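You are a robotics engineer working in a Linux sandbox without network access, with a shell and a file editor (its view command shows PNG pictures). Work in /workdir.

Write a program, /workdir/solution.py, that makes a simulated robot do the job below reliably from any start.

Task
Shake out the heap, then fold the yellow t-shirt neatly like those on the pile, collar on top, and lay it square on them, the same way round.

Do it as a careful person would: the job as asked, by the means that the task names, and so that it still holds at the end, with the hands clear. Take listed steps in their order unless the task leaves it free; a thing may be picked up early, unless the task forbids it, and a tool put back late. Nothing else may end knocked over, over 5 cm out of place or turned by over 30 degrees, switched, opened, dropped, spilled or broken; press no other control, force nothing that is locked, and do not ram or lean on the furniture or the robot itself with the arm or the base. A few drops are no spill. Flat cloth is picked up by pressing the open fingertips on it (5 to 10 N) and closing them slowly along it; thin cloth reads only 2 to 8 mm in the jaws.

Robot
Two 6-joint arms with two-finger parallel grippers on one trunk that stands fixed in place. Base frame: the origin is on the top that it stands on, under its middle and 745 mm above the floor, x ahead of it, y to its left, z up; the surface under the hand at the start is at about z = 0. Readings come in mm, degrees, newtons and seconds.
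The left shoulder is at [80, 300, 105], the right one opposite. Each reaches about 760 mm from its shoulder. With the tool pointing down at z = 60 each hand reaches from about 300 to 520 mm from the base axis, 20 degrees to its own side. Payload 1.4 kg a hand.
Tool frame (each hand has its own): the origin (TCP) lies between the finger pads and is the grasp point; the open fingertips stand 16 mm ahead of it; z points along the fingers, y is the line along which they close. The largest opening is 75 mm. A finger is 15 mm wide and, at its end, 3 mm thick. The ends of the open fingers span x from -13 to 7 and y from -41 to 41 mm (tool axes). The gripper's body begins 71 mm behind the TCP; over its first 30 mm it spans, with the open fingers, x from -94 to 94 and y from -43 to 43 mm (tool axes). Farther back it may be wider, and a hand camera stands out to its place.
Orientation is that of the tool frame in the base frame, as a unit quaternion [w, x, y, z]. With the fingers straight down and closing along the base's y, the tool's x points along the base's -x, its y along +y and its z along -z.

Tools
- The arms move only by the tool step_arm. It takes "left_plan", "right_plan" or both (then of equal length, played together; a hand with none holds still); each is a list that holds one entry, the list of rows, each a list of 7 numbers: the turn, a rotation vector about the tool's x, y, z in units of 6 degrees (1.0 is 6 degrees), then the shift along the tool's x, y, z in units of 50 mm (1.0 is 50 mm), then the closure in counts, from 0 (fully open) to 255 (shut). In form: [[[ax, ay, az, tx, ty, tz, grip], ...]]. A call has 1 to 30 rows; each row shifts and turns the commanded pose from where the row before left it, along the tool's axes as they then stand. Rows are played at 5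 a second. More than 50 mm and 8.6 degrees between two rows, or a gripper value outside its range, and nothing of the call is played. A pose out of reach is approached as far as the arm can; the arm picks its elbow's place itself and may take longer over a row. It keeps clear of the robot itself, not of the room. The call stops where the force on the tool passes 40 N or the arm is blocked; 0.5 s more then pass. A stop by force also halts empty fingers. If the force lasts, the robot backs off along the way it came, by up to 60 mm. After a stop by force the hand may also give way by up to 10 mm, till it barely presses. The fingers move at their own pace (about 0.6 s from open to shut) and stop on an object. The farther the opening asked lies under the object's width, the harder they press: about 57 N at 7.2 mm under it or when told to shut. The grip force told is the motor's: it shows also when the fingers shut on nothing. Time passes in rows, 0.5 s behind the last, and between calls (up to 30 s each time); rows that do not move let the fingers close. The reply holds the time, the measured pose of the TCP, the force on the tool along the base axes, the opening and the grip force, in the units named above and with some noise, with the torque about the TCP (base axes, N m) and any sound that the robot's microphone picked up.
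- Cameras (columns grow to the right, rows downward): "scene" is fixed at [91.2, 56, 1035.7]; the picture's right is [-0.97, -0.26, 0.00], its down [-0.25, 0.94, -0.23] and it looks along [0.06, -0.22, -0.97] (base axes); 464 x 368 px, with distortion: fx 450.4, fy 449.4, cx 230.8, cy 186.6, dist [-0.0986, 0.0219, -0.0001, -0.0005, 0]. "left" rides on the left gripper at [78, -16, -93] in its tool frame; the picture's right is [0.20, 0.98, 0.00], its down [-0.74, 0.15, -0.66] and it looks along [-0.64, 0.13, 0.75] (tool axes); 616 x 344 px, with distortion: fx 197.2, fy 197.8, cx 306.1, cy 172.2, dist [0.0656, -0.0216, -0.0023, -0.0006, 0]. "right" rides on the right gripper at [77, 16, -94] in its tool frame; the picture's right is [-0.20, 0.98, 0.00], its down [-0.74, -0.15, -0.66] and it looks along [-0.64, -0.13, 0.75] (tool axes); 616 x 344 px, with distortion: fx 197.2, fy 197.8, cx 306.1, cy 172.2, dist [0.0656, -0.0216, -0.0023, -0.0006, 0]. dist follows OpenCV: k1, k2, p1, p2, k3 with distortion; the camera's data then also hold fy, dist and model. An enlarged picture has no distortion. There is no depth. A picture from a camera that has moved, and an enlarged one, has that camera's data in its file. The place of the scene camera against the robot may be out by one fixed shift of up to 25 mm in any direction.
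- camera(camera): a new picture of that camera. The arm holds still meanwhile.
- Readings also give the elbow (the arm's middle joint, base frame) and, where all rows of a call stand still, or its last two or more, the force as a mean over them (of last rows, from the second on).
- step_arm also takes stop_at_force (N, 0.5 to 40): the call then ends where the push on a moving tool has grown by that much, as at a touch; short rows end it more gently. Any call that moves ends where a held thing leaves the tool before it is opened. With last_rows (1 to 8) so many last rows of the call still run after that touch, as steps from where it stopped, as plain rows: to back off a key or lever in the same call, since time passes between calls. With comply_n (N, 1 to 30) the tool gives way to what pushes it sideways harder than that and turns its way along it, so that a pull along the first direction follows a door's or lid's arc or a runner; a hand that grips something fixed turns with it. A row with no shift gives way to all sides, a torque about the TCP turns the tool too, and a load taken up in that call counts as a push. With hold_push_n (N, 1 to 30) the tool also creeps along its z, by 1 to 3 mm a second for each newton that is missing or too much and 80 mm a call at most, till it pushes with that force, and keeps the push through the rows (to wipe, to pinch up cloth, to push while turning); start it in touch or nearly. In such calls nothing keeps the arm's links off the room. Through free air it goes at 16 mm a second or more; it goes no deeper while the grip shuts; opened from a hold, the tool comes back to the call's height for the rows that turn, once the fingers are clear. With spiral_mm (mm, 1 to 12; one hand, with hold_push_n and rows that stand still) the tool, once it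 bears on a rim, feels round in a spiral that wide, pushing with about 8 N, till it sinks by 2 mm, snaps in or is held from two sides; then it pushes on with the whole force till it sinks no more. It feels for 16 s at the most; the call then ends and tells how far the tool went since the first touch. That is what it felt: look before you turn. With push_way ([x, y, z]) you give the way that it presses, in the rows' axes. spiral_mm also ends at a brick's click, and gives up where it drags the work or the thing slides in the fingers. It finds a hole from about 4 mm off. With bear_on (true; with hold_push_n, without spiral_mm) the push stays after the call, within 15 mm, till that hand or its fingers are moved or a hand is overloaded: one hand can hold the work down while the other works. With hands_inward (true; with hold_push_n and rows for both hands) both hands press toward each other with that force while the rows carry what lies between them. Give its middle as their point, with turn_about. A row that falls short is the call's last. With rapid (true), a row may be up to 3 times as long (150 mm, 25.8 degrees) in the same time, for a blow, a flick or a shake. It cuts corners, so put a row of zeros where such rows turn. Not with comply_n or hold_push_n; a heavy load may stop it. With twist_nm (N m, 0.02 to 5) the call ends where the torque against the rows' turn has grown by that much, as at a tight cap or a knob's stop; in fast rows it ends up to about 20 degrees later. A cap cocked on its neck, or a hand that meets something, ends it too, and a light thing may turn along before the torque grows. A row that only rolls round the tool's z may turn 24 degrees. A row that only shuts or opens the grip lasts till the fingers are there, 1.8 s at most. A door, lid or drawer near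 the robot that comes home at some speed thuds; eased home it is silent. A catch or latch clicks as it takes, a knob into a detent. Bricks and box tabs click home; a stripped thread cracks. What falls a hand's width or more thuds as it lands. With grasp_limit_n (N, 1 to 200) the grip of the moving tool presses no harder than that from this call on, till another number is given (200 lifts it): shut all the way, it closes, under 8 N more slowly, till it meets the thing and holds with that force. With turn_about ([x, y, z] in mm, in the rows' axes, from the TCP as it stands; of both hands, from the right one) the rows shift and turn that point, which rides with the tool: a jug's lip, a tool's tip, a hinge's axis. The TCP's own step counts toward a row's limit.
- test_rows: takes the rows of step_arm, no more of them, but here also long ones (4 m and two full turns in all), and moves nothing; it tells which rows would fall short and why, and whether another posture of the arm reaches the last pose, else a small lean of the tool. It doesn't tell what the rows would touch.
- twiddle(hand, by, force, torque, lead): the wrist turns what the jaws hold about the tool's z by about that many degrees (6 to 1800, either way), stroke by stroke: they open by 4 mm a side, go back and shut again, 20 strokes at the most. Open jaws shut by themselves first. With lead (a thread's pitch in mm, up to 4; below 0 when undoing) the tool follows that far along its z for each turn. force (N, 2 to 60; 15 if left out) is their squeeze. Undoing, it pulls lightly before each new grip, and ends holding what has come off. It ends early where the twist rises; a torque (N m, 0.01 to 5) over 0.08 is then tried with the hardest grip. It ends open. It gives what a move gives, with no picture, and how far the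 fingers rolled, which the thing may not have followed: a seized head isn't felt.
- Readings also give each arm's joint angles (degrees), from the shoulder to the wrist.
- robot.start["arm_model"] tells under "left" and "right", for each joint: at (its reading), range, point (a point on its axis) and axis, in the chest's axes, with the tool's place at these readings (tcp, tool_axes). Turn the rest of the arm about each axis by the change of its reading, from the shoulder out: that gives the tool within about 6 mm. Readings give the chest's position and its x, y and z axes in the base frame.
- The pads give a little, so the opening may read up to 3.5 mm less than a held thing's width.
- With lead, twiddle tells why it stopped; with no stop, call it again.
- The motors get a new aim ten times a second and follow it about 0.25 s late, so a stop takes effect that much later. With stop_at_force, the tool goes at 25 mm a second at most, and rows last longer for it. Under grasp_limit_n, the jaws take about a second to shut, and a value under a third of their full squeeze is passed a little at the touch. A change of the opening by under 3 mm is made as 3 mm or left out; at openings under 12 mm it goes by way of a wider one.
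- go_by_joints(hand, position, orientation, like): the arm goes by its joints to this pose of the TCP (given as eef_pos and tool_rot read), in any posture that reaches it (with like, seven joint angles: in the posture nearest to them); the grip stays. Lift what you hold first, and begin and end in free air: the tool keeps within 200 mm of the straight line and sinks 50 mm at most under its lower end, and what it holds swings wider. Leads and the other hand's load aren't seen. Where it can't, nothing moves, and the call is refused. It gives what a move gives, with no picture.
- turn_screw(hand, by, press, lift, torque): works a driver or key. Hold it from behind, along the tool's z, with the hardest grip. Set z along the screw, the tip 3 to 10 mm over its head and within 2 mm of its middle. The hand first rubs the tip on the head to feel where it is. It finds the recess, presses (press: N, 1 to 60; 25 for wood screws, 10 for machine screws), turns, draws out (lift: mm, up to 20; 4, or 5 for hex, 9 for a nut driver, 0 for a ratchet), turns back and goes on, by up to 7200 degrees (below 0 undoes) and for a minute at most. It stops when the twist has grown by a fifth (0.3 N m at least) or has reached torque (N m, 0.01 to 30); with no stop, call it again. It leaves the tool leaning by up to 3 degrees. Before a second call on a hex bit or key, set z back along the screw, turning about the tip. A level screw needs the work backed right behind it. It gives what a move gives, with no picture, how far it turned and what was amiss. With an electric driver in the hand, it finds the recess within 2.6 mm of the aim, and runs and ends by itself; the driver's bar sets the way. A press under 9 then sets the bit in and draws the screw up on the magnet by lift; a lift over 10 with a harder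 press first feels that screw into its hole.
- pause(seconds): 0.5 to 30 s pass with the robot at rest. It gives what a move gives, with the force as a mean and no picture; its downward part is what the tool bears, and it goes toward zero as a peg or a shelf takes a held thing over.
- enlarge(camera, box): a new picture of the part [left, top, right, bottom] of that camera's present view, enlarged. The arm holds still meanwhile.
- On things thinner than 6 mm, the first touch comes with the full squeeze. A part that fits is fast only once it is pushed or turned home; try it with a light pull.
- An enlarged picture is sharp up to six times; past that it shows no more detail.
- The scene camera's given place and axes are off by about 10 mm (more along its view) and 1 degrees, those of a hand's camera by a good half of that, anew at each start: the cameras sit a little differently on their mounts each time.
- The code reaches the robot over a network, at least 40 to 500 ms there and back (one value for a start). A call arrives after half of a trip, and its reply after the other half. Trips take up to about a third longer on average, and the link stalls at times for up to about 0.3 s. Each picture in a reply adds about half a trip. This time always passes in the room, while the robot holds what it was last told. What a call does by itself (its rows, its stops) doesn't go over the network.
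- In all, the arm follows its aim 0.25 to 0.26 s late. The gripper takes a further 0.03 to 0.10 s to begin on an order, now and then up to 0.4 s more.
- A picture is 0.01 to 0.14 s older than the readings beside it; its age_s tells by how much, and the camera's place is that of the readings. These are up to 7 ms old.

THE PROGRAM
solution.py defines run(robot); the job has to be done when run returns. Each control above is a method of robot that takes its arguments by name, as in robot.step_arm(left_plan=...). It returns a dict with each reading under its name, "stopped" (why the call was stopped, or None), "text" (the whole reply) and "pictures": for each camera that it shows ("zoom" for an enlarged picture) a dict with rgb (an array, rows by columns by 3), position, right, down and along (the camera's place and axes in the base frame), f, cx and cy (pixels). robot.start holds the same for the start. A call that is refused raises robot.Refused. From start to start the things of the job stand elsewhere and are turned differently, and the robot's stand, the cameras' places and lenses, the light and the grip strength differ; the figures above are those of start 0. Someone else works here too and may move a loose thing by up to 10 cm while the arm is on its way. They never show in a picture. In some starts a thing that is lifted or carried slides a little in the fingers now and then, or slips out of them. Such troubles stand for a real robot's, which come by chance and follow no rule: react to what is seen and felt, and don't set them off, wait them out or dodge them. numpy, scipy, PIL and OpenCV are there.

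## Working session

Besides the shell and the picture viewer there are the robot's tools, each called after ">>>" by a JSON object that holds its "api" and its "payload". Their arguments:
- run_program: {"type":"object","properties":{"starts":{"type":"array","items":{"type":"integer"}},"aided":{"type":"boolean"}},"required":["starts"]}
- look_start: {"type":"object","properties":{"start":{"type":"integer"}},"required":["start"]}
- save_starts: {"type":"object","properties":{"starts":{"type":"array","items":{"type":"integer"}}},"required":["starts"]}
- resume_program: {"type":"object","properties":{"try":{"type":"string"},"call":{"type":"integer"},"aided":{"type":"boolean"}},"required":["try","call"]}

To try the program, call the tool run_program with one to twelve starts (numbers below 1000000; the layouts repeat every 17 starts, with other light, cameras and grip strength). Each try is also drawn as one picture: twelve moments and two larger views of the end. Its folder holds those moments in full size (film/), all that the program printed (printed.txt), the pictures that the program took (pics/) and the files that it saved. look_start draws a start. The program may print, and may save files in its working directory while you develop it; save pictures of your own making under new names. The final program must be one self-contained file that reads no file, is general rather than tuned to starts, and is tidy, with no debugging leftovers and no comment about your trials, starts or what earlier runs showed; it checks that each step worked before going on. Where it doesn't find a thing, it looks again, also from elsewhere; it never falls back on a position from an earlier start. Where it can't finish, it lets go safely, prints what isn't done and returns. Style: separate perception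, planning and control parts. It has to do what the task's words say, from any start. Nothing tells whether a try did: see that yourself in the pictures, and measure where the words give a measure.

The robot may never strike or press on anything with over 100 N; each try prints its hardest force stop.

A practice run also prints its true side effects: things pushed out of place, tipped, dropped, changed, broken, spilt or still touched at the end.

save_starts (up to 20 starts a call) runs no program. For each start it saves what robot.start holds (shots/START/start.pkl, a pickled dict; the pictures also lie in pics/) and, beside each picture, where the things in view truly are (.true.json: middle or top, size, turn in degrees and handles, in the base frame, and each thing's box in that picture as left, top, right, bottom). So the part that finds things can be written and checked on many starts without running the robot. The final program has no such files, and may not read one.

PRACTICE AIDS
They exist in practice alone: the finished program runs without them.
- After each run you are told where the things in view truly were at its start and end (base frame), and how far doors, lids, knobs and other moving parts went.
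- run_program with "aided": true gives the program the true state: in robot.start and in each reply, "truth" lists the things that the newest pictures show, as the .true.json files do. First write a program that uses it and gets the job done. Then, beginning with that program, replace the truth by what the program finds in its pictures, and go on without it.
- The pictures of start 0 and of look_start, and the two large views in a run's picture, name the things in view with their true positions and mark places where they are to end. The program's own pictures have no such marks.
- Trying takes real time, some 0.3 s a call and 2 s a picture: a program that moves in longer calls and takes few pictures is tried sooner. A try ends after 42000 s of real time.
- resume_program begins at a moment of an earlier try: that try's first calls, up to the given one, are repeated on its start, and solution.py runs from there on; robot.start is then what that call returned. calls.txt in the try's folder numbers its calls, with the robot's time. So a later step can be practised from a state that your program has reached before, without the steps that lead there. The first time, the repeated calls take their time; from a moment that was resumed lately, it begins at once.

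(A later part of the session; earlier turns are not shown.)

```bash
cd /workdir; cat src/c_reach.py; cat src/dev.py
```

```text
from g_shirt import *
# =============================================================================
# Planning: the arms' reach and paths
# =============================================================================
# A pose is (x, y, z, spin, lean_x, lean_y): the tool points down, is spun about the
# vertical, and is then leant so that the fingers point towards (lean_x, lean_y).

UPPER_ARM, FOREARM, FOREARM_OFFSET, WRIST_LINK = 264.0, 245.0, 60.0, 74.0
TOOL_LENGTH, TOOL_OFFSET, FINGERTIP, OPEN, EMPTY_GAP = 166.3, 44.0, 16.0, 75.0, 0.4
SHOULDER_HEIGHT, SHOULDER_OFFSET = 105.0, 20.0
JOINT_LIMITS = np.array([[-140.0, -60.0, 0.0, -85.5, -78.0, -115.0], [140.0, 115.0, 170.0, 85.5, 78.0, 115.0]])
UP = np.array([0.0, 0.0, 1.0, 0.0, 0.0, 0.0])
LEAN_STEP = 6.0
LEANS = np.stack(np.meshgrid(*[np.arange(-120.0, 121.0, LEAN_STEP)] * 2, indexing="ij"), -1)


def foot(hand):
    return np.array([60.0, 300.0 * SIDE[hand]])


def pose(xy, z, spin, tilt=0.0):
    """A pose whose fingers close along a level line, tilted about that line."""
    return np.array([xy[0], xy[1], z, spin, *(tilt * direction(spin))])


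def tool_axes(poses):
    poses = np.asarray(poses, float)
    flat = poses.reshape(-1, 6)
    spin = np.radians(flat[:, 3])
    down = np.zeros((len(flat), 3, 3))
    down[:, 0, 0], down[:, 1, 0] = -np.cos(spin), -np.sin(spin)
    down[:, 0, 1], down[:, 1, 1] = -np.sin(spin), np.cos(spin)
    down[:, 2, 2] = -1.0
    lean = Rotation.from_rotvec(np.c_[flat[:, 5], -flat[:, 4], np.zeros(len(flat))], degrees=True)
    return (lean.as_matrix() @ down).reshape(poses.shape[:-1] + (3, 3))


def on_tips(poses):
    """The poses moved back so that the fingertips, not the TCP, are at their points."""
    poses = np.array(poses, float)
    axes = tool_axes(poses)
    poses[..., :3] -= FINGERTIP * axes[..., 2]
    poses[..., 2] += 5.5 * abs(axes[..., 2, 0])
    return poses


def tips_of(poses):
    return poses[..., :3] + FINGERTIP * tool_axes(poses)[..., 2]


def stroked(poses, shift, cant):
    """The poses with their fingertips shifted along the line of closing, and canted farther that way."""
    line, poses = direction(poses[..., 3] + 90).T, poses.copy()
    poses[..., :2] += (shift - FINGERTIP * np.radians(cant)) * line
    poses[..., 4:] += cant * line
    return poses


def obliquity(skew):
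    """How much longer a stroke has to be that is turned by that angle."""
    return 1 / np.maximum(abs(np.cos(np.radians(skew))), 0.75)


def pose_from_axes(position, axes, near_spin):
    lean = unit(axes[:2, 2]) * np.degrees(np.arccos(np.clip(-axes[2, 2], -1, 1)))
    down = Rotation.from_rotvec([-lean[1], lean[0], 0.0], degrees=True).as_matrix() @ axes
    return np.array([*position, near_spin + wrap(bearing(-down[:2, 0]) - near_spin), *lean])


def dot(a, b):
    return np.einsum("...i,...i", a, b)


def arm_plane(swing):
    """The level directions along and across the arm, and a function for the directions in its plane."""
    out = np.stack([np.cos(swing), np.sin(swing), np.zeros_like(swing)], -1)
    across = np.stack([-out[..., 1], out[..., 0], out[..., 2]], -1)
    return out, across, lambda angle: np.sin(angle)[..., None] * out + np.cos(angle)[..., None] * UP[:3]


def joint_angles(hand, tcp, axes):
    """Inverse kinematics: the six joint angles in radians, and the room left to full stretch and to the arm's axis."""
    x, y, z = axes[..., 0], axes[..., 1], axes[..., 2]
    rel = tcp - TOOL_OFFSET * x - TOOL_LENGTH * z - [*foot(hand), SHOULDER_HEIGHT]
    swing = np.arctan2(rel[..., 1], rel[..., 0])
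    out, across, ray = arm_plane(swing)
    pitch = np.arctan2(-z[..., 2], dot(z, out))
    radius = np.hypot(rel[..., 0], rel[..., 1])
    r, h = radius - SHOULDER_OFFSET - WRIST_LINK * np.cos(pitch), rel[..., 2] + WRIST_LINK * np.sin(pitch)
    span, fore = np.hypot(r, h), np.hypot(FOREARM, FOREARM_OFFSET)
    bend = np.arccos(np.clip((span**2 - UPPER_ARM**2 - fore**2) / (2 * UPPER_ARM * fore), -1, 1))
    shoulder = np.arctan2(r, h) - np.arctan2(fore * np.sin(bend), UPPER_ARM + fore * np.cos(bend))
    elbow = bend + np.arctan2(FOREARM_OFFSET, FOREARM)
    back = ray(pitch)
    angles = [swing, shoulder, elbow, pitch - shoulder - elbow + np.pi / 2, np.arcsin(np.clip(dot(z, across), -1, 1)),
              np.arctan2(dot(y, back), -dot(x, back))]
    return np.stack(angles, -1), np.minimum((UPPER_ARM + fore - 5 - span) / 2, (radius - 70) / 4)


def linkage(hand, angles):
    """Forward kinematics: the TCP, the tool's axes, and the centres of balls that cover the arm."""
    swing, shoulder, elbow, nod, yaw, roll = np.moveaxis(angles, -1, 0)
    out, across, ray = arm_plane(swing)
    base = np.array([*foot(hand), SHOULDER_HEIGHT])
    joint = base + SHOULDER_OFFSET * out + UPPER_ARM * ray(shoulder)
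    along, ahead, back = ray(shoulder + elbow), ray(shoulder + elbow + nod), ray(shoulder + elbow + nod - np.pi / 2)
    bar = joint + FOREARM_OFFSET * ray(shoulder + elbow - np.pi / 2)
    wrist = bar + FOREARM * along + WRIST_LINK * ahead
    yaw, roll = yaw[..., None], roll[..., None]
    z, aside = np.cos(yaw) * ahead + np.sin(yaw) * across, np.cos(yaw) * across - np.sin(yaw) * ahead
    x, y = np.sin(roll) * aside - np.cos(roll) * back, np.cos(roll) * aside + np.sin(roll) * back
    tcp = wrist + TOOL_OFFSET * x + TOOL_LENGTH * z
    balls = [joint, bar + 54 * along, bar + 140 * along, bar + FOREARM * along, wrist + 65 * back, wrist,
             tcp - TOOL_OFFSET * x - 100 * z, tcp + 78 * x - 16 * SIDE[hand] * y - 93 * z, tcp - 20 * x - 45 * z,
             (base + joint) / 2]
    return tcp, np.stack([x, y, z], -1), np.stack(balls, -2)


def offset_tool(hand, tcp, axes, offsets):
    """Where the tool is when each joint is turned on by its offset."""
    angles = joint_angles(hand, tcp, axes)[0]
    moved, turned_axes, _ = linkage(hand, angles + offsets)
    return tcp + moved - linkage(hand, angles)[0], turned_axes


BALL_RADII = np.array([57.0, 50.0, 42.0, 48.0, 44.0, 40.0, 58.0, 30.0, 38.0, 48.0])
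ARM_GAP = 22.0
HAND_BALLS, HAND_RADII, CAMERA_BALL = slice(6, 9), np.array([60.0, 30.0, 55.0]), 7


def resample(path, ticks):
    return np.stack([np.interp(ticks, np.arange(len(path)), column) for column in path.T], 1)


class Cell:
    """The space that the arms keep to: off the wall ahead, the mast, and the wall and shelf at the sides."""
    FRONT, BACK, FLANK = 630.0, -170.0, 425.0
    EAVES, HEADROOM = 188.0, np.array([400.0, 377.0, 370.0, 364.0, 356.0, 356.0, 340.0, 372.0, 360.0, 400.0])

    def __init__(self):
        self.open_side, self.pile = 0.0, None
        self.offsets = {hand: np.zeros(6) for hand in SIDE}

    def clearance(self, hand, balls):
        x, y, z = balls[..., 0], balls[..., 1], balls[..., 2]
        aside = np.where(y * self.open_side > 0, 0.0, abs(y)) + BALL_RADII
        room = np.minimum.reduce([
            self.FRONT - x - BALL_RADII, x - BALL_RADII - self.BACK, self.FLANK - aside,
            np.maximum(self.EAVES - aside, self.HEADROOM - z), np.hypot(x, y) - BALL_RADII - 35.0, z - BALL_RADII + 8.0])
        if self.pile:
            beside = np.maximum(abs(self.pile.local(balls[..., :2]) - FOLDED_MIDDLE) - FOLDED_SIZE / 2, 0)
            room = np.minimum(room, np.hypot(np.linalg.norm(beside, axis=-1), np.maximum(z - PILE_TOP, 0)) - BALL_RADII + 4.0)
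        grip = balls[..., HAND_BALLS, :]
        x, y, z = grip[..., 0], grip[..., 1], grip[..., 2]
        base = np.array([*foot(hand), 105.0])
        upper = balls[..., :1, :] - base
        share = np.clip(((grip - base) * upper).sum(-1) / (upper**2).sum(-1), 0, 1)
        beyond_plate = np.maximum(abs(np.stack([x, abs(y), z], -1) - [60.0, 300.0, 0.0]) - [36.0, 100.0, 20.0], 0)
        own = np.minimum.reduce([
            np.linalg.norm(grip - base - share[..., None] * upper, axis=-1) - 72.0,
            np.hypot(np.hypot(x - 60.0, abs(y) - 300.0), np.maximum(z - 105.0, 0)) - 76.0,
            np.linalg.norm(beyond_plate, axis=-1) - 38.0,
            np.hypot(np.maximum(np.hypot(x, y) - 55.0, 0), np.maximum(z - 30.0, 0)) - 35.0]) - HAND_RADII
        return np.minimum(room.min(-1), own.min(-1))

    def strain(self, hand, poses, other=None):
        """0 where a pose is comfortable, 1 at the edge of what is allowed, and more beyond it."""
        angles, room = joint_angles(hand, poses[..., :3], tool_axes(poses))
        motors = np.degrees(angles - self.offsets[hand])
        room = np.minimum(room, np.minimum(motors - JOINT_LIMITS[0], JOINT_LIMITS[1] - motors).min(-1))
        balls = linkage(hand, angles)[2]
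        gap = self.clearance(hand, balls)
        if other is not None:
            centres, radii = other
            square = ((balls**2).sum(-1)[..., None] + (centres**2).sum(-1)[..., None, :]
                      - 2 * balls @ np.swapaxes(centres, -1, -2))
            between = np.sqrt(np.maximum(square, 0)) - BALL_RADII[:, None] - radii
            gap = np.minimum(gap, between.min((-1, -2)) - ARM_GAP)
        return np.maximum(np.maximum(1 - room / 5.0, 1 - gap / 10.0), 0.0)

    @staticmethod
    def obstacle(hand, poses):
        return linkage(hand, joint_angles(hand, poses[..., :3], tool_axes(poses))[0])[2], BALL_RADII

    def choices(self, hand, tip, spin, slack=(0, 0), cants=(0.0,), lean=(0.0, 0.0), stroke=(0.0, 0.0)):
        """Poses with the fingertips at a point that can also make a stroke along the line of closing.

        Gives pairs of poses, before and after that, and their costs, cheapest first. A cant raises one of the fingers.
        """
        heading = bearing(tip[:2] - foot(hand))
        spins, tilt, cant = np.reshape(np.meshgrid(spin + np.arange(min(slack), max(slack) + 1, 9), range(-52, 49, 4), cants), (3, -1))
        leans = tilt * direction(spins) + cant * direction(spins + 90)
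        poses = on_tips(np.c_[np.tile(tip, (len(spins), 1)), spins, leans.T])
        pairs = np.stack([poses, stroked(poses, stroke[0] * obliquity(spins - spin)[:, None], stroke[1]) - 4 * UP], 1)
        strain = self.strain(hand, pairs).max(1)
        cost = (4 * strain**2 + 1.5 * np.minimum(self.strain(hand, pairs[:, 1] + 70 * UP), 1) + ((spins - spin) / 27)**2
                + ((poses[:, 4:] - lean)**2).sum(1) / 40**2 + ((spins - heading) / 110)**2)
        order = [k for k in np.argsort(cost) if strain[k] < 0.85 and abs(spins[k] - heading) < 160]
        return pairs[order], cost[order]

    def gaps(self, lefts, rights):
        """The gap between the arms for each pose of the left hand with each pose of the right one."""
        others = self.obstacle("right", rights)[0].reshape(-1, 3)
        return np.array([(cdist(balls, others).reshape(len(balls), len(rights), -1) - BALL_RADII[:, None, None] - BALL_RADII)
                         .min((0, 2)) for balls in self.obstacle("left", lefts)[0]])

    def matches(self, choices, now):
        """Ways to pick one pose for each hand with the arms clear of each other, as (cost, poses), cheapest first."""
        both = {hand: choices.get(hand, (np.tile(now[hand], (1, 2, 1)), np.zeros(1))) for hand in SIDE}
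        (lefts, left_cost), (rights, right_cost) = both.values()
        if not len(lefts) or not len(rights):
            return []
        gap = np.minimum(*(self.gaps(lefts[:, k], rights[:, k]) for k in (0, 1)))
        cost = np.where(gap > ARM_GAP + 3, left_cost[:, None] + right_cost + np.maximum(2.5 - gap / 20, 0), np.inf)
        best = zip(*np.unravel_index(np.argsort(cost, axis=None)[:40], cost.shape))
        return [(cost[i, j], {hand: both[hand][0][k, 0] for hand, k in zip(SIDE, (i, j)) if hand in choices})
                for i, j in best if np.isfinite(cost[i, j])]

    def lean_path(self, hand, path, firm, other):
        """Leans the tool along a path as little as is needed; `firm` marks poses to be kept as they are."""
        if self.strain(hand, path, other).max() < 0.7:
            return path
        shape = LEANS.shape[:2]
        effort = (LEANS**2).sum(-1) / 900.0
        steps = [(i, j) for i in (-1, 0, 1) for j in (-1, 0, 1)]
        pinned = np.flatnonzero(firm)
        total, trace = np.zeros(shape), []
        for k, p in enumerate(path):
            trial = np.broadcast_to(p, shape + (6,)).copy()
            trial[..., 4:] += LEANS
            usable = abs(LEANS).max(-1) <= LEAN_STEP * abs(pinned - k).min()
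            usable &= (np.linalg.norm(trial[..., 4:], axis=-1) < 112) & (trial[..., 4:] @ unit(p[:2] - foot(hand)) > -45)
            usable |= effort == 0
            strain = self.strain(hand, trial[usable], (other[0][k], other[1]))
            cost = np.full(shape, 1e9)
            cost[usable] = effort[usable] + 10 * strain**2 + 300 * np.maximum(strain - 0.8, 0)
            padded = np.pad(total, 1, constant_values=1e12)
            options = np.stack([padded[1 + i:1 + i + shape[0], 1 + j:1 + j + shape[1]] + 1.0 * (i * i + j * j)
                                for i, j in steps])
            trace.append(options.argmin(0))
            total = cost + options.min(0)
        node, leans = np.unravel_index(total.argmin(), shape), []
        for came in trace[::-1]:
            leans.append(LEANS[node])
            node = tuple(np.add(node, steps[came[node]]))
        rough, smooth = path.copy(), path.copy()
        rough[:, 4:] += leans[::-1]
        smooth[:, 4:] += ndimage.gaussian_filter1d(np.array(leans[::-1]), 1.2, axis=0, mode="nearest")
        fine = (self.strain(hand, smooth, other) < np.maximum(self.strain(hand, rough, other), 0.8)) & ~firm
        return np.where(fine[:, None], smooth, rough)

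    def worst_strain(self, now, paths):
        """The highest strain on the paths, not counting a strain that they start with and ease."""
        worst = 0.0
        for hand, path in paths.items():
            strain = self.strain(hand, path, self.obstacle(OTHER[hand], paths.get(OTHER[hand], now[OTHER[hand]])))
            eased = np.flatnonzero(strain <= 0.9)
            worst = max(worst, strain[eased[0] if len(eased) else -1:].max(), 2 * (strain.max() - max(strain[0], 0.5)))
        return worst

    def plan(self, now, keys, firm_keys=(), step=16.0):
        """Fine paths through each moving hand's key poses, where the keys lie on them, and their worst strain."""
        keys = {hand: np.vstack([now[hand], *way]) for hand, way in keys.items()}
        counts = np.ceil(np.maximum(spacing(keys, step, step / 2), 1e-3))
        marks = np.r_[0, np.cumsum(counts)].astype(int)
        ticks = np.arange(marks[-1] + 1)
        firm = np.isin(ticks, [0, *marks[1:][list(firm_keys)]])
        paths = {hand: np.tile(now[hand], (len(ticks), 1)) for hand in SIDE}
        for hand, way in keys.items():
            paths[hand] = resample(way, np.interp(ticks, marks, np.arange(len(marks))))
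        order = sorted(keys, key=lambda hand: SIDE[hand] * self.open_side)
        for hand in order:
            other = paths[OTHER[hand]]
            first_of_two = len(order) == 2 and hand == order[0]
            obstacle = (other[:, None, :3], np.array([55.0])) if first_of_two else self.obstacle(OTHER[hand], other)
            paths[hand] = self.lean_path(hand, paths[hand], firm, obstacle)
        if len(order) == 2 and self.worst_strain(now, paths) > 1.0:
            for hand in order:
                paths[hand] = self.lean_path(hand, paths[hand], firm, self.obstacle(OTHER[hand], paths[OTHER[hand]]))
        paths = {hand: paths[hand] for hand in keys}
        return paths, marks, self.worst_strain(now, paths)

    def caution(self, now, paths):
        """For each step of the paths, 0 where the arms are far apart, rising to 1 where they pass closely."""
        left, right = (self.obstacle(hand, paths.get(hand, now[hand][None]))[0] for hand in SIDE)
        gap = (np.linalg.norm(left[:, :, None] - right[:, None], axis=-1) - BALL_RADII[:, None] - BALL_RADII).min((1, 2))
        return np.interp(np.minimum(gap[1:], gap[:-1]), [ARM_GAP + 10, ARM_GAP + 45], [1, 0])

    def rows(self, now, keys, firm_keys, pace, turn_pace):
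        """Clear paths with one pose a row, or None. `pace` is in mm a row: one value, or one for each key."""
        for step in (16.0, 7.0):
            paths, marks, strain = self.plan(now, keys, firm_keys, step)
            if strain <= 1.0:
                break
        else:
            return None
        least = self.caution(now, paths) * spacing(paths, 32.0, 10.0)
        for slowing in (1.0, 0.6, 0.35):
            ticks = [0.0]
            for first, last, speed in zip(marks, marks[1:], np.broadcast_to(pace, len(marks) - 1)):
                part = {hand: path[first:last + 1] for hand, path in paths.items()}
                length = np.r_[0, np.cumsum(np.maximum(spacing(part, speed, turn_pace), least[first:last]) + 1e-9)] / slowing
                ticks += list(first + np.interp(np.linspace(0, length[-1], max(int(length[-1] + 0.95), 1) + 1)[1:],
                                                length, np.arange(len(length))))
            coarse = {hand: resample(path, ticks) for hand, path in paths.items()}
            between = {hand: resample(path, np.arange(0, len(path) - 0.9, 0.25)) for hand, path in coarse.items()}
            if self.worst_strain(now, between) <= 1.1:
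                return coarse
        return paths

    def hop(self, now, targets, height, detour):
        """Paths up, across and down; a detour bends them towards the table's middle, or if below 0 round the arm's foot."""
        keys = {}
        for hand, target in targets.items():
            first, last = (p + max(height - p[2], 0.0) * UP for p in (now[hand], target))
            middle = (first + last) / 2
            via = [420.0, 130.0 * SIDE[hand]] if detour > 0 else foot(hand) + 330 * unit(middle[:2] - foot(hand))
            middle[:2] += abs(detour) * (via - middle[:2])
            keys[hand] = [first, middle, last, target]
        fresh = [k for k in range(4) if k == 3 or (detour or k != 1) and any(
            abs(way[k] - (way[3] if k else now[hand])).max() > 1 for hand, way in keys.items())]
        return self.rows(now, {hand: [way[k] for k in fresh] for hand, way in keys.items()}, [-1], 85.0, 20.0)

    def route(self, now, targets, height):
        """Legs that bring empty hands to their targets, together or one after the other, or None."""
        for share, detour in ((1.0, 0.0), (0.7, 0.0), (1.0, 1.0), (0.7, 0.7), (1.0, -1.0), (0.0, 0.0), (0.0, 0.7)):
            paths = self.hop(now, targets, share * height, detour)
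            if paths is not None:
                return [paths]
        for hand in targets if len(targets) == 2 else ():
            first = self.route(now, {hand: targets[hand]}, height)
            second = first and self.route({**now, hand: targets[hand]}, {OTHER[hand]: targets[OTHER[hand]]}, height)
            if second:
                return first + second
        return None


def spacing(paths, pace, turn_pace):
    """How many rows each step of these simultaneous paths takes."""
    steps = np.array([np.diff(path, axis=0) for path in paths.values()])
    return np.maximum(np.linalg.norm(steps[..., :3], axis=-1) / pace,
                      np.linalg.norm(steps[..., 3:], axis=-1) / turn_pace).max(0)
import os,time,json,pickle,sys,traceback
import numpy as np
np.set_printoptions(precision=1,suppress=True,linewidth=220)
def start_no():
    import re
    return int(re.search(r'start(\d+)',os.getcwd()).group(1))
class Log:
    """wraps robot: logs every call to log.txt"""
    def __init__(s,robot):
        s._r=robot; s.start=robot.start; s.Refused=robot.Refused; s.t0=time.time(); s.n=0; s.f=open('log.txt','w'); s.truth=robot.start.get('truth'); s.recs=open('recs.pkl','wb')
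    def note(s,*a):
        print('#',*a,file=s.f,flush=True)
    def keep(s,*a):
        with open('keep.pkl','ab') as f: pickle.dump((s.n,)+a,f)
    def show(s,name,rgb,marks=(),lines=()):
        import cv2
        name=name or s.name
        im=np.ascontiguousarray(rgb[120:,420:1380][::-1,::-1,::-1]); cv2.imwrite(f'map_{s.n:03d}_{name}.png',im)
        with open('maps.pkl','ab') as f: pickle.dump((f'map_{s.n:03d}_{name}.png',marks,lines,s.truth),f)
    probing=False; name='x'; stage='0'
    def trace(s): s.note(traceback.format_exc())
    def job(s,J):
        import b_sight
        s.scene_probe=lambda name: s.show('p'+s.stage,b_sight.TableMap([J.station.scene()]).rgb); dry(J)
    def things(s): return things(s)
    def close_ups(s,J,name='above'):
        import cv2,j_job as j
        c=J.pile.place(j.FOLDED_MIDDLE); h=J.pile_hand
        try:
            v=J.station.view_from_above(h,c,125.); s.keep('view',name,vars(v))
            cv2.imwrite(f'probe_6_{name}.jpg',v.rgb[...,::-1]); name=='above' and J.station.stand_clear(h)
        except j.Setback: pass
    def probe(s,name,hands,scene=False):
        if not s.probing or s.stage=='1': return
        import cv2
        for h in hands:
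            im=s.camera(camera=h)['pictures'][h]['rgb']; cv2.imwrite(f'probe_{s.stage}_{name}_{h}.jpg',im[...,::-1])
        if scene: s.scene_probe(name)
    def __getattr__(s,name):
        fn=getattr(s._r,name)
        def call(**kw):
            r=fn(**kw); s.n+=1
            o=f"{s.n} {name} real={time.time()-s.t0:.0f} t={r.get('time_s')} "+' '.join(f'{k}={len(v[0]) if k.endswith("plan") else v}' for k,v in kw.items())
            for h in ('left','right'):
                if h+'_plan' in kw and h+'_eef_pos' in r:
                    o+=f" | {h[0]} {np.round(r[h+'_eef_pos'],1).tolist()} F={np.round(r[h+'_contact_force']).astype(int).tolist()} gap={r[h+'_finger_gap']}"
            if r.get('stopped'): o+=' STOP '+r['stopped'][:90]
            ex=[l for l in r['text'].split('\n') if not l.startswith(('left_','right_','left joints','right joints','hardest','stops so','chest','time_s','taken','stopped')) and 'times' not in l]
            if ex: o+=' TEXT '+'; '.join(ex)
            if r.get('truth') and r.get('pictures'):
                s.truth=r['truth']
                for t in r['truth']:
                    if 'yellow' in t['name']: o+=f" TRUE own={np.array(t['own_corners']).astype(int).tolist()} neck={np.array(t['neck']).astype(int).tolist()} open={t['lies_open']} top={t['top_z']}"
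            print(o,file=s.f,flush=True)
            pickle.dump((s.n,name,kw,{k:v for k,v in r.items() if k!='pictures'}),s.recs); s.recs.flush()
            return r
        return call
    def shirt(s):
        return [t for t in s.truth if 'yellow' in t['name']][0]
def guarded(fn):
    def run(robot):
        r=Log(robot)
        try: fn(r)
        except Exception: r.note(traceback.format_exc())
        print(' '*2500)
    return run
def stream(f):
    f=open(f,'rb'); o=[]
    while True:
        try:o.append(pickle.load(f))
        except EOFError: return o
def dry(J):
    """in a dry run, the looks give a made-up shirt near the expected place"""
    if 'tmp' not in os.getcwd(): return
    sys.path.insert(0,'/workdir/tmp'); import lm,j_job as j
    rng=np.random.default_rng(start_no()); g=lm.side_of(start_no())
    t=[t for t in J.station.robot.start['truth'] if 'pink' in t['name']] or [dict(centre=[55,583],yaw=-104)]; home=j.Frame(np.array(t[0]['centre'][:2]),t[0]['yaw']+90,j.FOLDED_MIDDLE)
    flips=[0]
    def jog(F,k=1): return j.Frame(F.place([200,0])+rng.normal(0,8*k,2),F.heading+rng.normal(0,2.5*k),[200,0])
    def locate(points,guess,*a):
        name=J.station.robot.name; J.shape=points; flips[0]+=name=='flank'
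        J.station.park(); J.frame=jog(guess,.2 if a else 1); J.cloth=lm.synth(j.pattern() if name=='flank' else j.pattern(end=295) if points is j.SKIRT else points if np.ptp(points[:,0])<350 else j.pattern([k for k in (1,-1) if (points[:,1]*k).max()<120]),J.frame,name=='hem' and (g>0)^(flips[0]%2==1)); J.station.robot.note('located',name); J.fit=.95; return .95
    def see_top(place):
        abs(place[1])<380 and J.station.stand_clear(J.pile_hand); (abs(place[1])>380 or start_no()%2) and J.station.view_from_above(J.pile_hand,place); return lm.synth(j.FOLDED,jog(J.pile,.3) if J.pile else home,True)
    J.station.robot.scene_probe=lambda n:0; j.match=lambda c,p,guess,*a:(jog(guess,.4),.9); j.find_skirt=lambda c,f:f
    J.locate=locate; J.see_top=see_top; j.Cloth.has_left=lambda *a:False; j.Calibration.add_survey=lambda *a:0
    import f_station; j.patch_in=f_station.patch_in=lambda v,*a:(2e4*(v.position[1]*g>0),home.place(j.FOLDED_MIDDLE))
def things(robot):
    return [(t['name'][7:10],*t['centre'][:2],t.get('yaw',t.get('top_z'))) for t in robot.truth or []]
```

```bash
cd /workdir/tmp; cat p7.py; python p7.py 040; cat w4.py; cat w5.py; cat w6.py; cat lm.py
```

```text
# p7.py RUNS : tops of resumed tries in the pile's frame
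from lm import *
sc=1.3; ims=[]
def frame_of(line,shape):
    a,b=shape-shape.mean(0),line-line.mean(0); ang=np.degrees(np.arctan2((a[:,0]*b[:,1]-a[:,1]*b[:,0]).sum(),(a*b).sum())); return Frame(line.mean(0),ang,shape.mean(0))
for run in sys.argv[1].split(','):
  for d in sorted(glob.glob(f'/workdir/runs/{run}_start*'),key=lambda r:(side_of(int(r.split('start')[-1])),int(r.split('start')[-1]))):
    s=int(d.split('start')[-1])
    try: Tp=[m for m in stream(d+'/maps.pkl') if m[0][8:-4]=='top']
    except FileNotFoundError: continue
    for f,_,lines,truth in Tp:
        F=frame_of(lines[1],PILED); t=load(d+'/'+f); U,W=np.meshgrid(np.arange(475,170,-1/sc),np.arange(135,-135,-1/sc),indexing='ij')
        P=(F.place(np.stack([U,W],-1))-MAP_ORIGIN).astype(np.float32); im=cv2.remap(t.rgb[...,::-1].copy(),P[...,1],P[...,0],cv2.INTER_CUBIC)
        px=lambda q:(int((135-q[1])*sc),int((475-q[0])*sc)); cv2.rectangle(im,px((438,94.5)),px((209,-94.5)),(0,0,255),1)
        o=F.local(lines[0]); lo,hi=o.min(0),o.max(0)
        cv2.putText(im,f'{run} {s} {"LR"[side_of(s)<0]} {hi[0]-lo[0]:.0f}x{hi[1]-lo[1]:.0f}',(3,13),0,.5,(0,0,0),1); ims.append(im)
        print(run,s,'LR'[side_of(s)<0],'fold %3.0f collar %3.0f right %3.0f left %3.0f'%(209-lo[0],hi[0]-438,-lo[1]-94.5,hi[1]-94.5),'size',(hi-lo).round())
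n=min(len(ims),6 if len(ims)>10 else 5)
while len(ims)%n: ims.append(ims[0]*0)
cv2.imwrite('a.png',np.vstack([np.hstack(ims[i:i+n]) for i in range(0,len(ims),n)]))
040 187 R fold  18 collar  17 right   8 left  14 size [264. 212.]
040 189 R fold   8 collar  -1 right  17 left  -2 size [236. 204.]
040 192 R fold  10 collar   7 right  12 left  14 size [246. 215.]
040 199 R fold  21 collar  -7 right   5 left   3 size [243. 197.]
040 190 L fold   4 collar  -5 right   7 left  10 size [227. 205.]
040 191 L fold  -2 collar -10 right  16 left  13 size [217. 218.]
040 193 L fold  -6 collar   5 right   7 left   3 size [229. 199.]
040 194 L fold  -4 collar  -9 right  11 left  15 size [216. 215.]
040 196 L fold  -0 collar -19 right  10 left  12 size [210. 211.]
040 197 L fold   0 collar  -9 right  20 left  15 size [220. 224.]
040 203 L fold  -0 collar  -1 right  10 left  14 size [228. 213.]
# hem spreading in T1 against the hold
from u1 import *
Y=lambda m:(lambda y:np.array(y[0]['own_corners']+[y[0]['neck']]) if y else None)([t for t in m[3] or [] if 'yellow' in t['name']])
for run in sys.argv[1].split(','):
  for d in sorted(glob.glob(f'/workdir/runs/{run}_start*'),key=lambda d:side_of(int(d.split('start')[1].split('_')[0]))):
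    try:
        s=int(d.split('start')[1].split('_')[0]); R,at=tools(d); M=stream(d+'/maps.pkl'); tp=[m for m in M if m[0][8:-4]=='top'][0]; nt=int(tp[0][4:7])
        T=[t for t in takes(d) if ' Scoop 48' in t[1][0][2] and t[0]<nt][-1]; n0=T[1][-1][0]; hm=[m for m in M if m[0][8:-4]=='half' and int(m[0][4:7])<=n0][-1]
    except (IndexError,FileNotFoundError): continue
    tip=lambda n,h:(lambda p:p[0]+16*p[1][:,2]-2.5*p[1][:,0])(at(n,h))
    P0=[tip(n0,h) for h in SIDE]; n1=[n for n in range(n0+1,nt) if R[n][1]=='step_arm' and R[n][3]['left_finger_gap']<14 and R[n][3]['right_finger_gap']<14][-1]
    n1=[n for n in range(n0+1,n1+1) if R[n][1]=='step_arm' and 'left_plan' in R[n][2] and 'right_plan' in R[n][2] and R[n][3]['left_finger_gap']<14][-1]; P1=[tip(n1,h) for h in SIDE]
    c=Cloth([load(d+'/'+hm[0])]); w=unit(P0[0]-P0[1])[:2]; ears=[np.linalg.norm(c.edge(P0[k][:2]+g*w*20,g*w,4.,45.)-P0[k][:2]) for k,g in ((0,1),(1,-1))]
    w1=unit(P1[0]-P1[1])[:2]; q0,q1=Y(hm),Y(tp); m0,m1=(P0[0]+P0[1])/2,(P1[0]+P1[1])/2; a=(q0-m0)[:,:2]@w; b=(q1-m1)[:,:2]@w1
    g=1 if side_of(s)>0 else -1
    print(run,s,'LR'[g<0],'ears first/second %3.0f %3.0f'%tuple(ears[::g]),'span %3.0f -> %+3.0f'%(np.linalg.norm(P0[0]-P0[1]),np.linalg.norm(P1[0]-P1[1])-np.linalg.norm(P0[0]-P0[1])),'gaps',[R[n1][3][h+'_finger_gap'] for h in SIDE][::g],len(T[1]),'h %4.0f %+4.0f  i %4.0f %+4.0f  A %+4.0f B %+4.0f N %3.0f %+4.0f'%tuple(g*x for x in(a[0],b[0]-a[0],a[1],b[1]-a[1],b[2]-a[2],b[3]-a[3],a[4],b[4]-a[4])))
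# w5.py RUN/start,... names [scale] : maps with the fitted pattern (red) 
from lm import *
sc=float(sys.argv[3]) if len(sys.argv)>3 else .62; rows=[]
for a in sys.argv[1].split(','):
    run,s=a.split('/'); d=f'/workdir/runs/{run}_start{s}'; S=Sheet(sc,(90,650,-290,290)); M=[m for m in stream(d+'/maps.pkl') if m[0][8:-4] in sys.argv[2].split(',')]
    M=[m for k,m in enumerate(M) if not(m[0][8:-4]=='hem' and k+1<len(M) and M[k+1][0][8:-4]=='hem')]
    for f,marks,lines,truth in M[:5]:
        y=[t for t in truth or [] if 'yellow' in t['name']]
        S.add(load(d+'/'+f).rgb,a+' '+f[4:-4],lines[1] if len(lines)>1 else (),y[0]['own_corners']+[y[0]['neck']] if y else ())
    while len(S.ims)<5: S.ims.append(S.ims[0]*0)
    rows.append(np.hstack(S.ims))
cv2.imwrite('a.png',np.vstack(rows))
# true neck: its move in the world from stage to stage, and where the fitted frame has it (should be 423,0)
from lm import *
for run in sys.argv[1].split(','):
  for d in sorted(glob.glob(f'/workdir/runs/{run}_start*'),key=lambda d:side_of(int(d.split('start')[1].split('_')[0]))):
    s=int(d.split('start')[1].split('_')[0]); L=[l for l in open(d+'/log.txt').read().split('\n') if l.startswith('# located')]
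    M=[m for m in stream(d+'/maps.pkl') if m[0][8:-4] in('cuff','hem','flank','side','tuck','half','sidehang','rehang','over')]; o=[]; p=None
    if len(L)!=len(M): print(s,'?',len(L),len(M)); continue
    for l,m in zip(L,M):
        name=m[0][8:-4]; F=Frame(np.array(l[l.index('[')+1:l.index(']')].split(),float),float(l.split(']')[1].split()[0])); y=[t for t in m[3] if 'yellow' in t['name']]
        if not y: continue
        N=np.array(y[0]['neck'][:2])
        if name in('hem','sidehang','rehang','cuff'): o=['%s x%.0f %.0f,%.0f'%(name[:4],N[0],*F.local(N))]; F0=F
        else: o.append('%s mv %.0f,%.0f in %.0f,%.0f hd%+.0f'%(name,*turned(N-p,-F0.heading),*F.local(N),F.heading-F0.heading))
        p=N
        if name=='half': break
    print(run,s,' | '.join(o))
import sys,glob,time; sys.path.insert(0,'/workdir/src')
from g_shirt import *
from dev import stream
class T(TableMap):
    z=4.0
    def __init__(s): pass
def load(f):
    t=T(); t.rgb=np.zeros(MAP_SHAPE+(3,),np.uint8); t.rgb[120:,420:1380]=cv2.imread(f)[::-1,::-1,::-1]; t.seen=ndimage.binary_closing(t.rgb.max(-1)>0,iterations=2); return t
def each(pat,names=None):
    for d in sorted(glob.glob('/workdir/runs/'+pat),key=lambda r:(r.split('_')[0],int(r.split('start')[-1].split('_')[0]))):
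        try: M=stream(d+'/maps.pkl')
        except FileNotFoundError: continue
        for f,marks,lines,truth in M:
            if names and f[8:-4] not in names: continue
            y=[t for t in truth or [] if 'yellow' in t['name']]
            yield d.split('/')[-1]+' '+f[4:-4],load(d+'/'+f),y[0] if y else None
class Sheet:
    def __init__(s,sc=.5,box=(60,640,-380,380)): s.ims=[]; s.sc=sc; s.box=box
    def add(s,rgb,text='',pts=(),pts2=(),box=None):
        x0,x1,y0,y1=[int(v) for v in (box if box is not None else s.box)]; P=400
        im=np.pad(rgb,((P,P),(P,P),(0,0)))[x0+140+P:x1+140+P,y0+900+P:y1+900+P][::-1,::-1,::-1]
        im=cv2.resize(np.ascontiguousarray(im),None,fx=s.sc,fy=s.sc,interpolation=cv2.INTER_AREA if s.sc<1 else cv2.INTER_CUBIC)
        for q,c,r in ((pts,(0,0,255),1),(pts2,(255,0,0),3)):
            for p in q: cv2.circle(im,(int((y1-p[1]-.5)*s.sc),int((x1-p[0]-.5)*s.sc)),r,c,-1)
        for k,t in enumerate(text.split('\n')): cv2.putText(im,t,(3,14+14*k),0,.45,(0,0,200),1)
        s.ims.append(im)
    def save(s,cols=4,name='a'):
        h=max(i.shape[0] for i in s.ims); w=max(i.shape[1] for i in s.ims); ims=[np.pad(i,((0,h-i.shape[0]),(0,w-i.shape[1]),(0,0))) for i in s.ims]
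        while len(ims)%cols: ims.append(ims[0]*0)
        cv2.imwrite(f'/workdir/tmp/{name}.png',np.vstack([np.hstack(ims[i:i+cols]) for i in range(0,len(ims),cols)]))
import json,pickle
def picture(f):
    p={k:(np.array(v) if isinstance(v,list) else v) for k,v in json.load(open(f[:-4]+'.json')).items()}; p['rgb']=cv2.imread(f)[...,::-1]; return p
def side_of(s): return 1 if s%17 in (3,4,6,7,9,10,14,16) else -1
def synth(points,F,flower=False):
    t=T(); t.rgb=np.full(MAP_SHAPE+(3,),150,np.uint8); t.seen=np.ones(MAP_SHAPE,bool)
    cv2.fillPoly(t.rgb,[(F.place(points)-MAP_ORIGIN)[:,::-1].round().astype(np.int32)],(240,200,50))
    if flower: cv2.circle(t.rgb,tuple(int(v) for v in (F.place(FLOWER)-MAP_ORIGIN)[::-1]),35,(90,110,230),-1)
    return Cloth([t])
np.set_printoptions(precision=1,suppress=True,linewidth=200)
def explain(C,now,paths,every=2):
    from c_reach import joint_angles,tool_axes,linkage,BALL_RADII,JOINT_LIMITS
    n=len(next(iter(paths.values())))
    for k in range(0,n,every):
        o=''; B={}; bad=False
        for h in SIDE:
            p=paths[h][k] if h in paths else now[h]; a,room=joint_angles(h,p[:3],tool_axes(p)); B[h]=linkage(h,a)[2]; d=np.degrees(a); m=np.minimum(d-JOINT_LIMITS[0],JOINT_LIMITS[1]-d)
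            cl=C.clearance(h,B[h]); bad|=min(m.min(),room,cl)<0
            o+=f" {p.round().astype(int).tolist()} j{m.argmin()+1}:{m.min():.0f} rm{room:.0f} cl{cl:.0f} |"
        G=np.linalg.norm(B['left'][:,None]-B['right'],axis=-1)-BALL_RADII[:,None]-BALL_RADII
        if bad or G.min()<23 or k==0 or k>=n-every: print(k,o,round(G.min()),[int(v) for v in np.unravel_index(G.argmin(),G.shape)])
```

View /workdir/tmp/a.png

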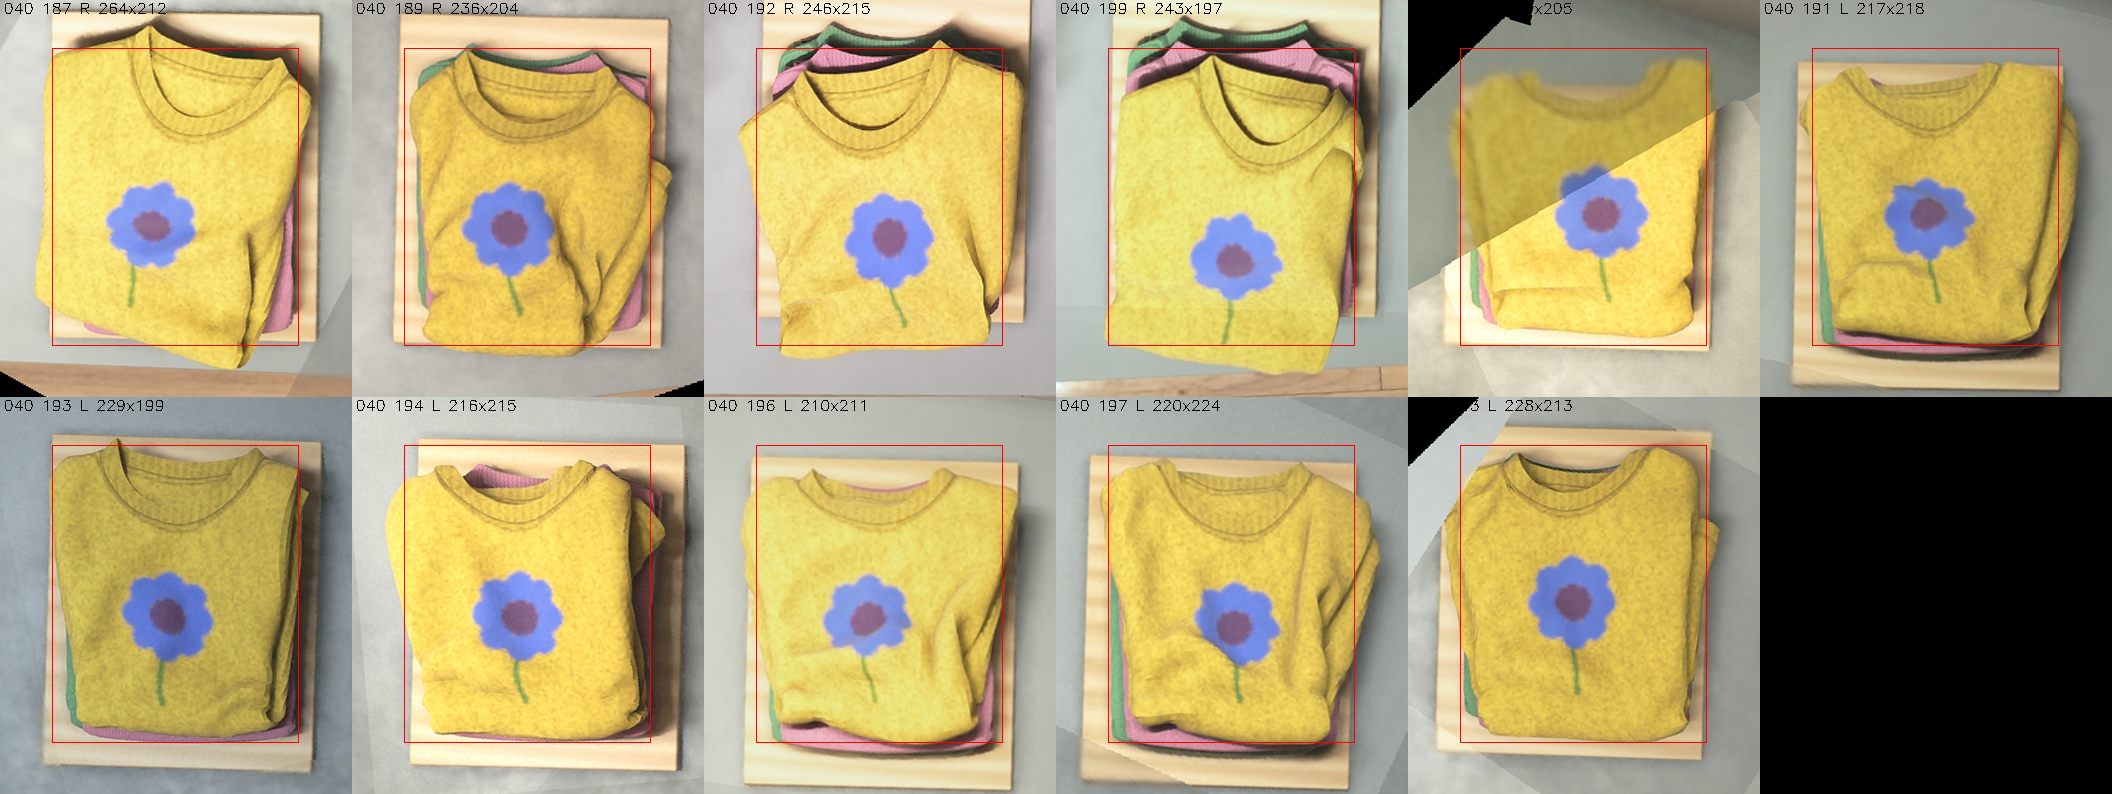

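```bash
cd /workdir/tmp; python p7.py 037,038; cat q1.py; diff -u src038/i_plans.py ../src/i_plans.py | grep '^[+-]' | cut -c1-200
```

```text
037 153 R fold  12 collar -19 right   2 left   2 size [222. 192.]
037 154 R fold   6 collar  -2 right  -3 left   3 size [233. 189.]
037 158 R fold   7 collar   3 right  22 left   9 size [239. 220.]
037 158 R fold   4 collar  -9 right   9 left  -1 size [224. 197.]
037 165 R fold   2 collar  20 right  15 left  10 size [251. 214.]
037 156 L fold  -5 collar   2 right  23 left   3 size [226. 216.]
037 156 L fold   3 collar  -1 right  17 left -19 size [231. 187.]
037 157 L fold   1 collar  -3 right  19 left   4 size [227. 212.]
037 159 L fold   2 collar  -2 right   2 left   9 size [229. 200.]
037 160 L fold  -3 collar  -6 right  10 left  22 size [220. 221.]
037 162 L fold  -8 collar   7 right  15 left  21 size [228. 225.]
037 167 L fold  12 collar  -7 right  20 left -14 size [234. 195.]
037 169 L fold   2 collar  17 right  47 left  -7 size [248. 228.]
038 172 R fold   4 collar  17 right  34 left  -4 size [250. 219.]
038 178 R fold  17 collar -11 right -16 left  -2 size [235. 171.]
038 181 R fold  14 collar -18 right  -7 left  -1 size [225. 181.]
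038 185 R fold   3 collar  19 right  12 left -22 size [251. 180.]
038 173 L fold   3 collar  -7 right  18 left   3 size [225. 210.]
038 174 L fold  10 collar  -7 right  17 left   9 size [232. 215.]
038 176 L fold   7 collar   9 right  12 left -11 size [245. 190.]
038 177 L fold  -3 collar  15 right  21 left  13 size [242. 223.]
038 179 L fold  16 collar -11 right  15 left  10 size [234. 214.]
038 184 L fold   5 collar  -6 right  20 left -20 size [229. 189.]
038 186 L fold   8 collar  11 right  26 left   5 size [247. 220.]
# q1.py RUN starts(s or s:k for the k-th top) : strip, packet (mirrored), held, top; collar up
from lm import *
sc=float(sys.argv[3]) if len(sys.argv)>3 else 1.1; rows=[]
def cut(d,f,F,mirror,label,pts=(),u0=170):
    t=load(d+'/'+f); U,W=np.meshgrid(np.arange(470,u0,-1/sc),np.arange(135,-135,-1/sc)*(-1 if mirror else 1),indexing='ij')
    P=(F.place(np.stack([U,W],-1))-MAP_ORIGIN).astype(np.float32); im=cv2.remap(t.rgb[...,::-1].copy(),P[...,1],P[...,0],cv2.INTER_CUBIC)
    px=lambda q:(int((135-q[1]*(-1 if mirror else 1))*sc),int((470-q[0])*sc))
    for v in (94.5,-94.5): cv2.line(im,px((470,v)),px((u0,v)),(0,0,255),1)
    for q,n in zip(pts,'hiABN'): cv2.putText(im,n,tuple(np.add(px(F.local(np.array(q[:2]))),(-4,4)).tolist()),0,.5,(160,0,0),1)
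    cv2.putText(im,label,(3,13),0,.5,(0,0,0),1); return im
def frame_of(line,shape):
    a,b=shape-shape.mean(0),line-line.mean(0); ang=np.degrees(np.arctan2((a[:,0]*b[:,1]-a[:,1]*b[:,0]).sum(),(a*b).sum())); return Frame(line.mean(0),ang,shape.mean(0))
for s in sys.argv[2].split(','):
    s,k=(s+':0').split(':')[:2]; run=sys.argv[1]
    if '/' in s: run,s=s.split('/')
    d=f'/workdir/runs/{run}_start{s}'; M=stream(d+'/maps.pkl'); M=M[:[i for i,m in enumerate(M) if m[0][8:-4]=='top'][int(k)]+1]; last=lambda *n:[m for m in M if m[0][8:-4] in n][-1]
    Y=lambda m:(lambda y:y['own_corners']+[y['neck']])([t for t in m[3] if 'yellow' in t['name']][0]) if m[3] else ()
    h,tp,st=last('half'),last('top'),last('side','tuck'); c=Cloth([load(d+'/'+h[0])])
    Fh=max((match(c,FOLDED,Frame(c.centre,a,FOLDED_MIDDLE),20,20) for a in (0,-90)),key=lambda r:r[1]*(abs(wrap(r[0].heading+(90 if side_of(int(s))>0 else 0)))<30))[0]; Fp=frame_of(tp[2][1],PILED)
    rows.append(np.vstack([cut(d,st[0],Fh,True,s+' strip (mirrored)',Y(st),-25),cut(d,h[0],Fh,True,'packet (mirrored)',Y(h)),cut(d,last('p5')[0],Fp,False,'held'),cut(d,tp[0],Fp,False,'top',Y(tp))]))
cv2.imwrite('a.png',np.hstack(rows))
--- src038/i_plans.py	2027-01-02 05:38:10.815915820 +0000
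+++ ../src/i_plans.py	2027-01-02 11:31:11.115891631 +0000
-CORNER_INSET, OVERHANG, STROKE_ROOM, RELEASE_LEAN, TAUT = 15.0, 15.0, 25.0, 45.0, 13.0
+CORNER_INSET, OVERHANG, STROKE_ROOM, RELEASE_LEAN, TAUT, HEADWAY = 21.0, 15.0, 25.0, 45.0, 13.0, 35.0
-HOLDS = ((135, 9, 9), (144, 9, 9), (144, 27, 0), (144, 18, 9), (144, 27, 9), (135, 27, 18), (135, 45, 45), (150, 45, 45), (120, 45, 45))
+HOLDS = ((120, 9, 9), (120, 9, 18), (128, 9, 9), (128, 9, 18), (120, 9, 27), (135, 9, 9), (128, 18, 18), (135, 18, 18), (135, 27, 27),
+         (150, 45, 45))
-            wider, ahead = (-3, 0) if not upper else (-1, 15) if crosswise(frame) else (5, -13)
+            wider, ahead = (((-3, 0), (-1, 15)) if crosswise(frame) else ((5, 0), (8, -13)))[upper]
-    """A grip near the hem that sweeps in aslant over the folded flank."""
-    edge = cloth.edge(frame.place([22, side * HEM_FOLD]), frame.way([0, side]), 4.0, 30.0)
-    return SlantScoop(edge, frame.way([-1, side]), DOUBLE_FLANK, side * np.array([9, -18]))
+    """A grip near the hem that sweeps in aslant over the folded flank; on the robot's side the hand leans, and needs more depth."""
+    outward = frame.way([0, side])
+    u, inset, depth = (19, 11, 36) if outward[0] < -0.7 else (22, 0, DOUBLE_FLANK.depth)
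+    edge = cloth.edge(frame.place([u, side * HEM_FOLD]), outward, 4.0, 30.0) - inset * outward
+    return SlantScoop(edge, frame.way([-1, side]), DOUBLE_FLANK._replace(depth=depth), side * np.array([9, -18]))
-    places = flanks(cloth, frame, 35.0) - [CORNER_INSET, -CORNER_INSET]
+    edges = flanks(cloth, frame, 35.0)
+    places = edges - [CORNER_INSET, -CORNER_INSET]
-        half = np.ptp(held[:, 1]) / 2 + 4
-        yield [fold_over(grip, frame.place([hem - u, side * half + first * aside]), 17.0)
-               for grip, u, side in zip(grips, held[:, 0], (1, -1))]
+        yield [fold_over(grip, frame.place([hem - u, v - edges.mean() + 4 * side + first * aside]), 17.0)
+               for grip, (u, v), side in zip(grips, held, (1, -1))]
-    middle, places = flanks(cloth, frame, CROSS_FOLD + 45).mean(), (first * span / 2, -first * span / 2)
+    middle = flanks(cloth, frame, CROSS_FOLD + 45).mean()
+    places = first * (span / 2 * np.array([1, -1]) + (-4 if crosswise(frame) else 4))
-    lift = [(*frame.place([held + ahead, middle]), z, 0) for ahead, z in ((8, 35), (55, 125), (80, PILE_TOP + drop + 12))]
+    lift = [(*frame.place([held + ahead, middle]), z, 0) for ahead, z in ((8, 35), (55, 125), (80, PILE_TOP + drop + HEADWAY))]
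-           for ahead, z in ((drop + 30, drop + 12), (drop + 26, drop - 38), (0.63 * drop, 0.52 * drop), (50, 50), (0, 18))]
+           for ahead, z in ((drop + 30, drop + HEADWAY), (drop + 26, drop - 38), (0.63 * drop, 0.52 * drop), (50, 50), (0, 18))]
-BY_HEM = Lay(400, 175, 0, stroke=170, slant=5.0)
+BY_HEM = Lay(400, 190, 0, stroke=170, slant=5.0)
-BY_FOLD_LINE = Lay(222, 243, 8, stroke=150, sweep=180)
-BY_FOLD = Lay(200, 248, 10, stroke=170, sweep=190)
+BY_FOLD_LINE = Lay(222, 243, -12, stroke=150, slant=-3.0, sweep=180)
+BY_FOLD = Lay(200, 248, -10, stroke=170, slant=-3.0, sweep=190)
```

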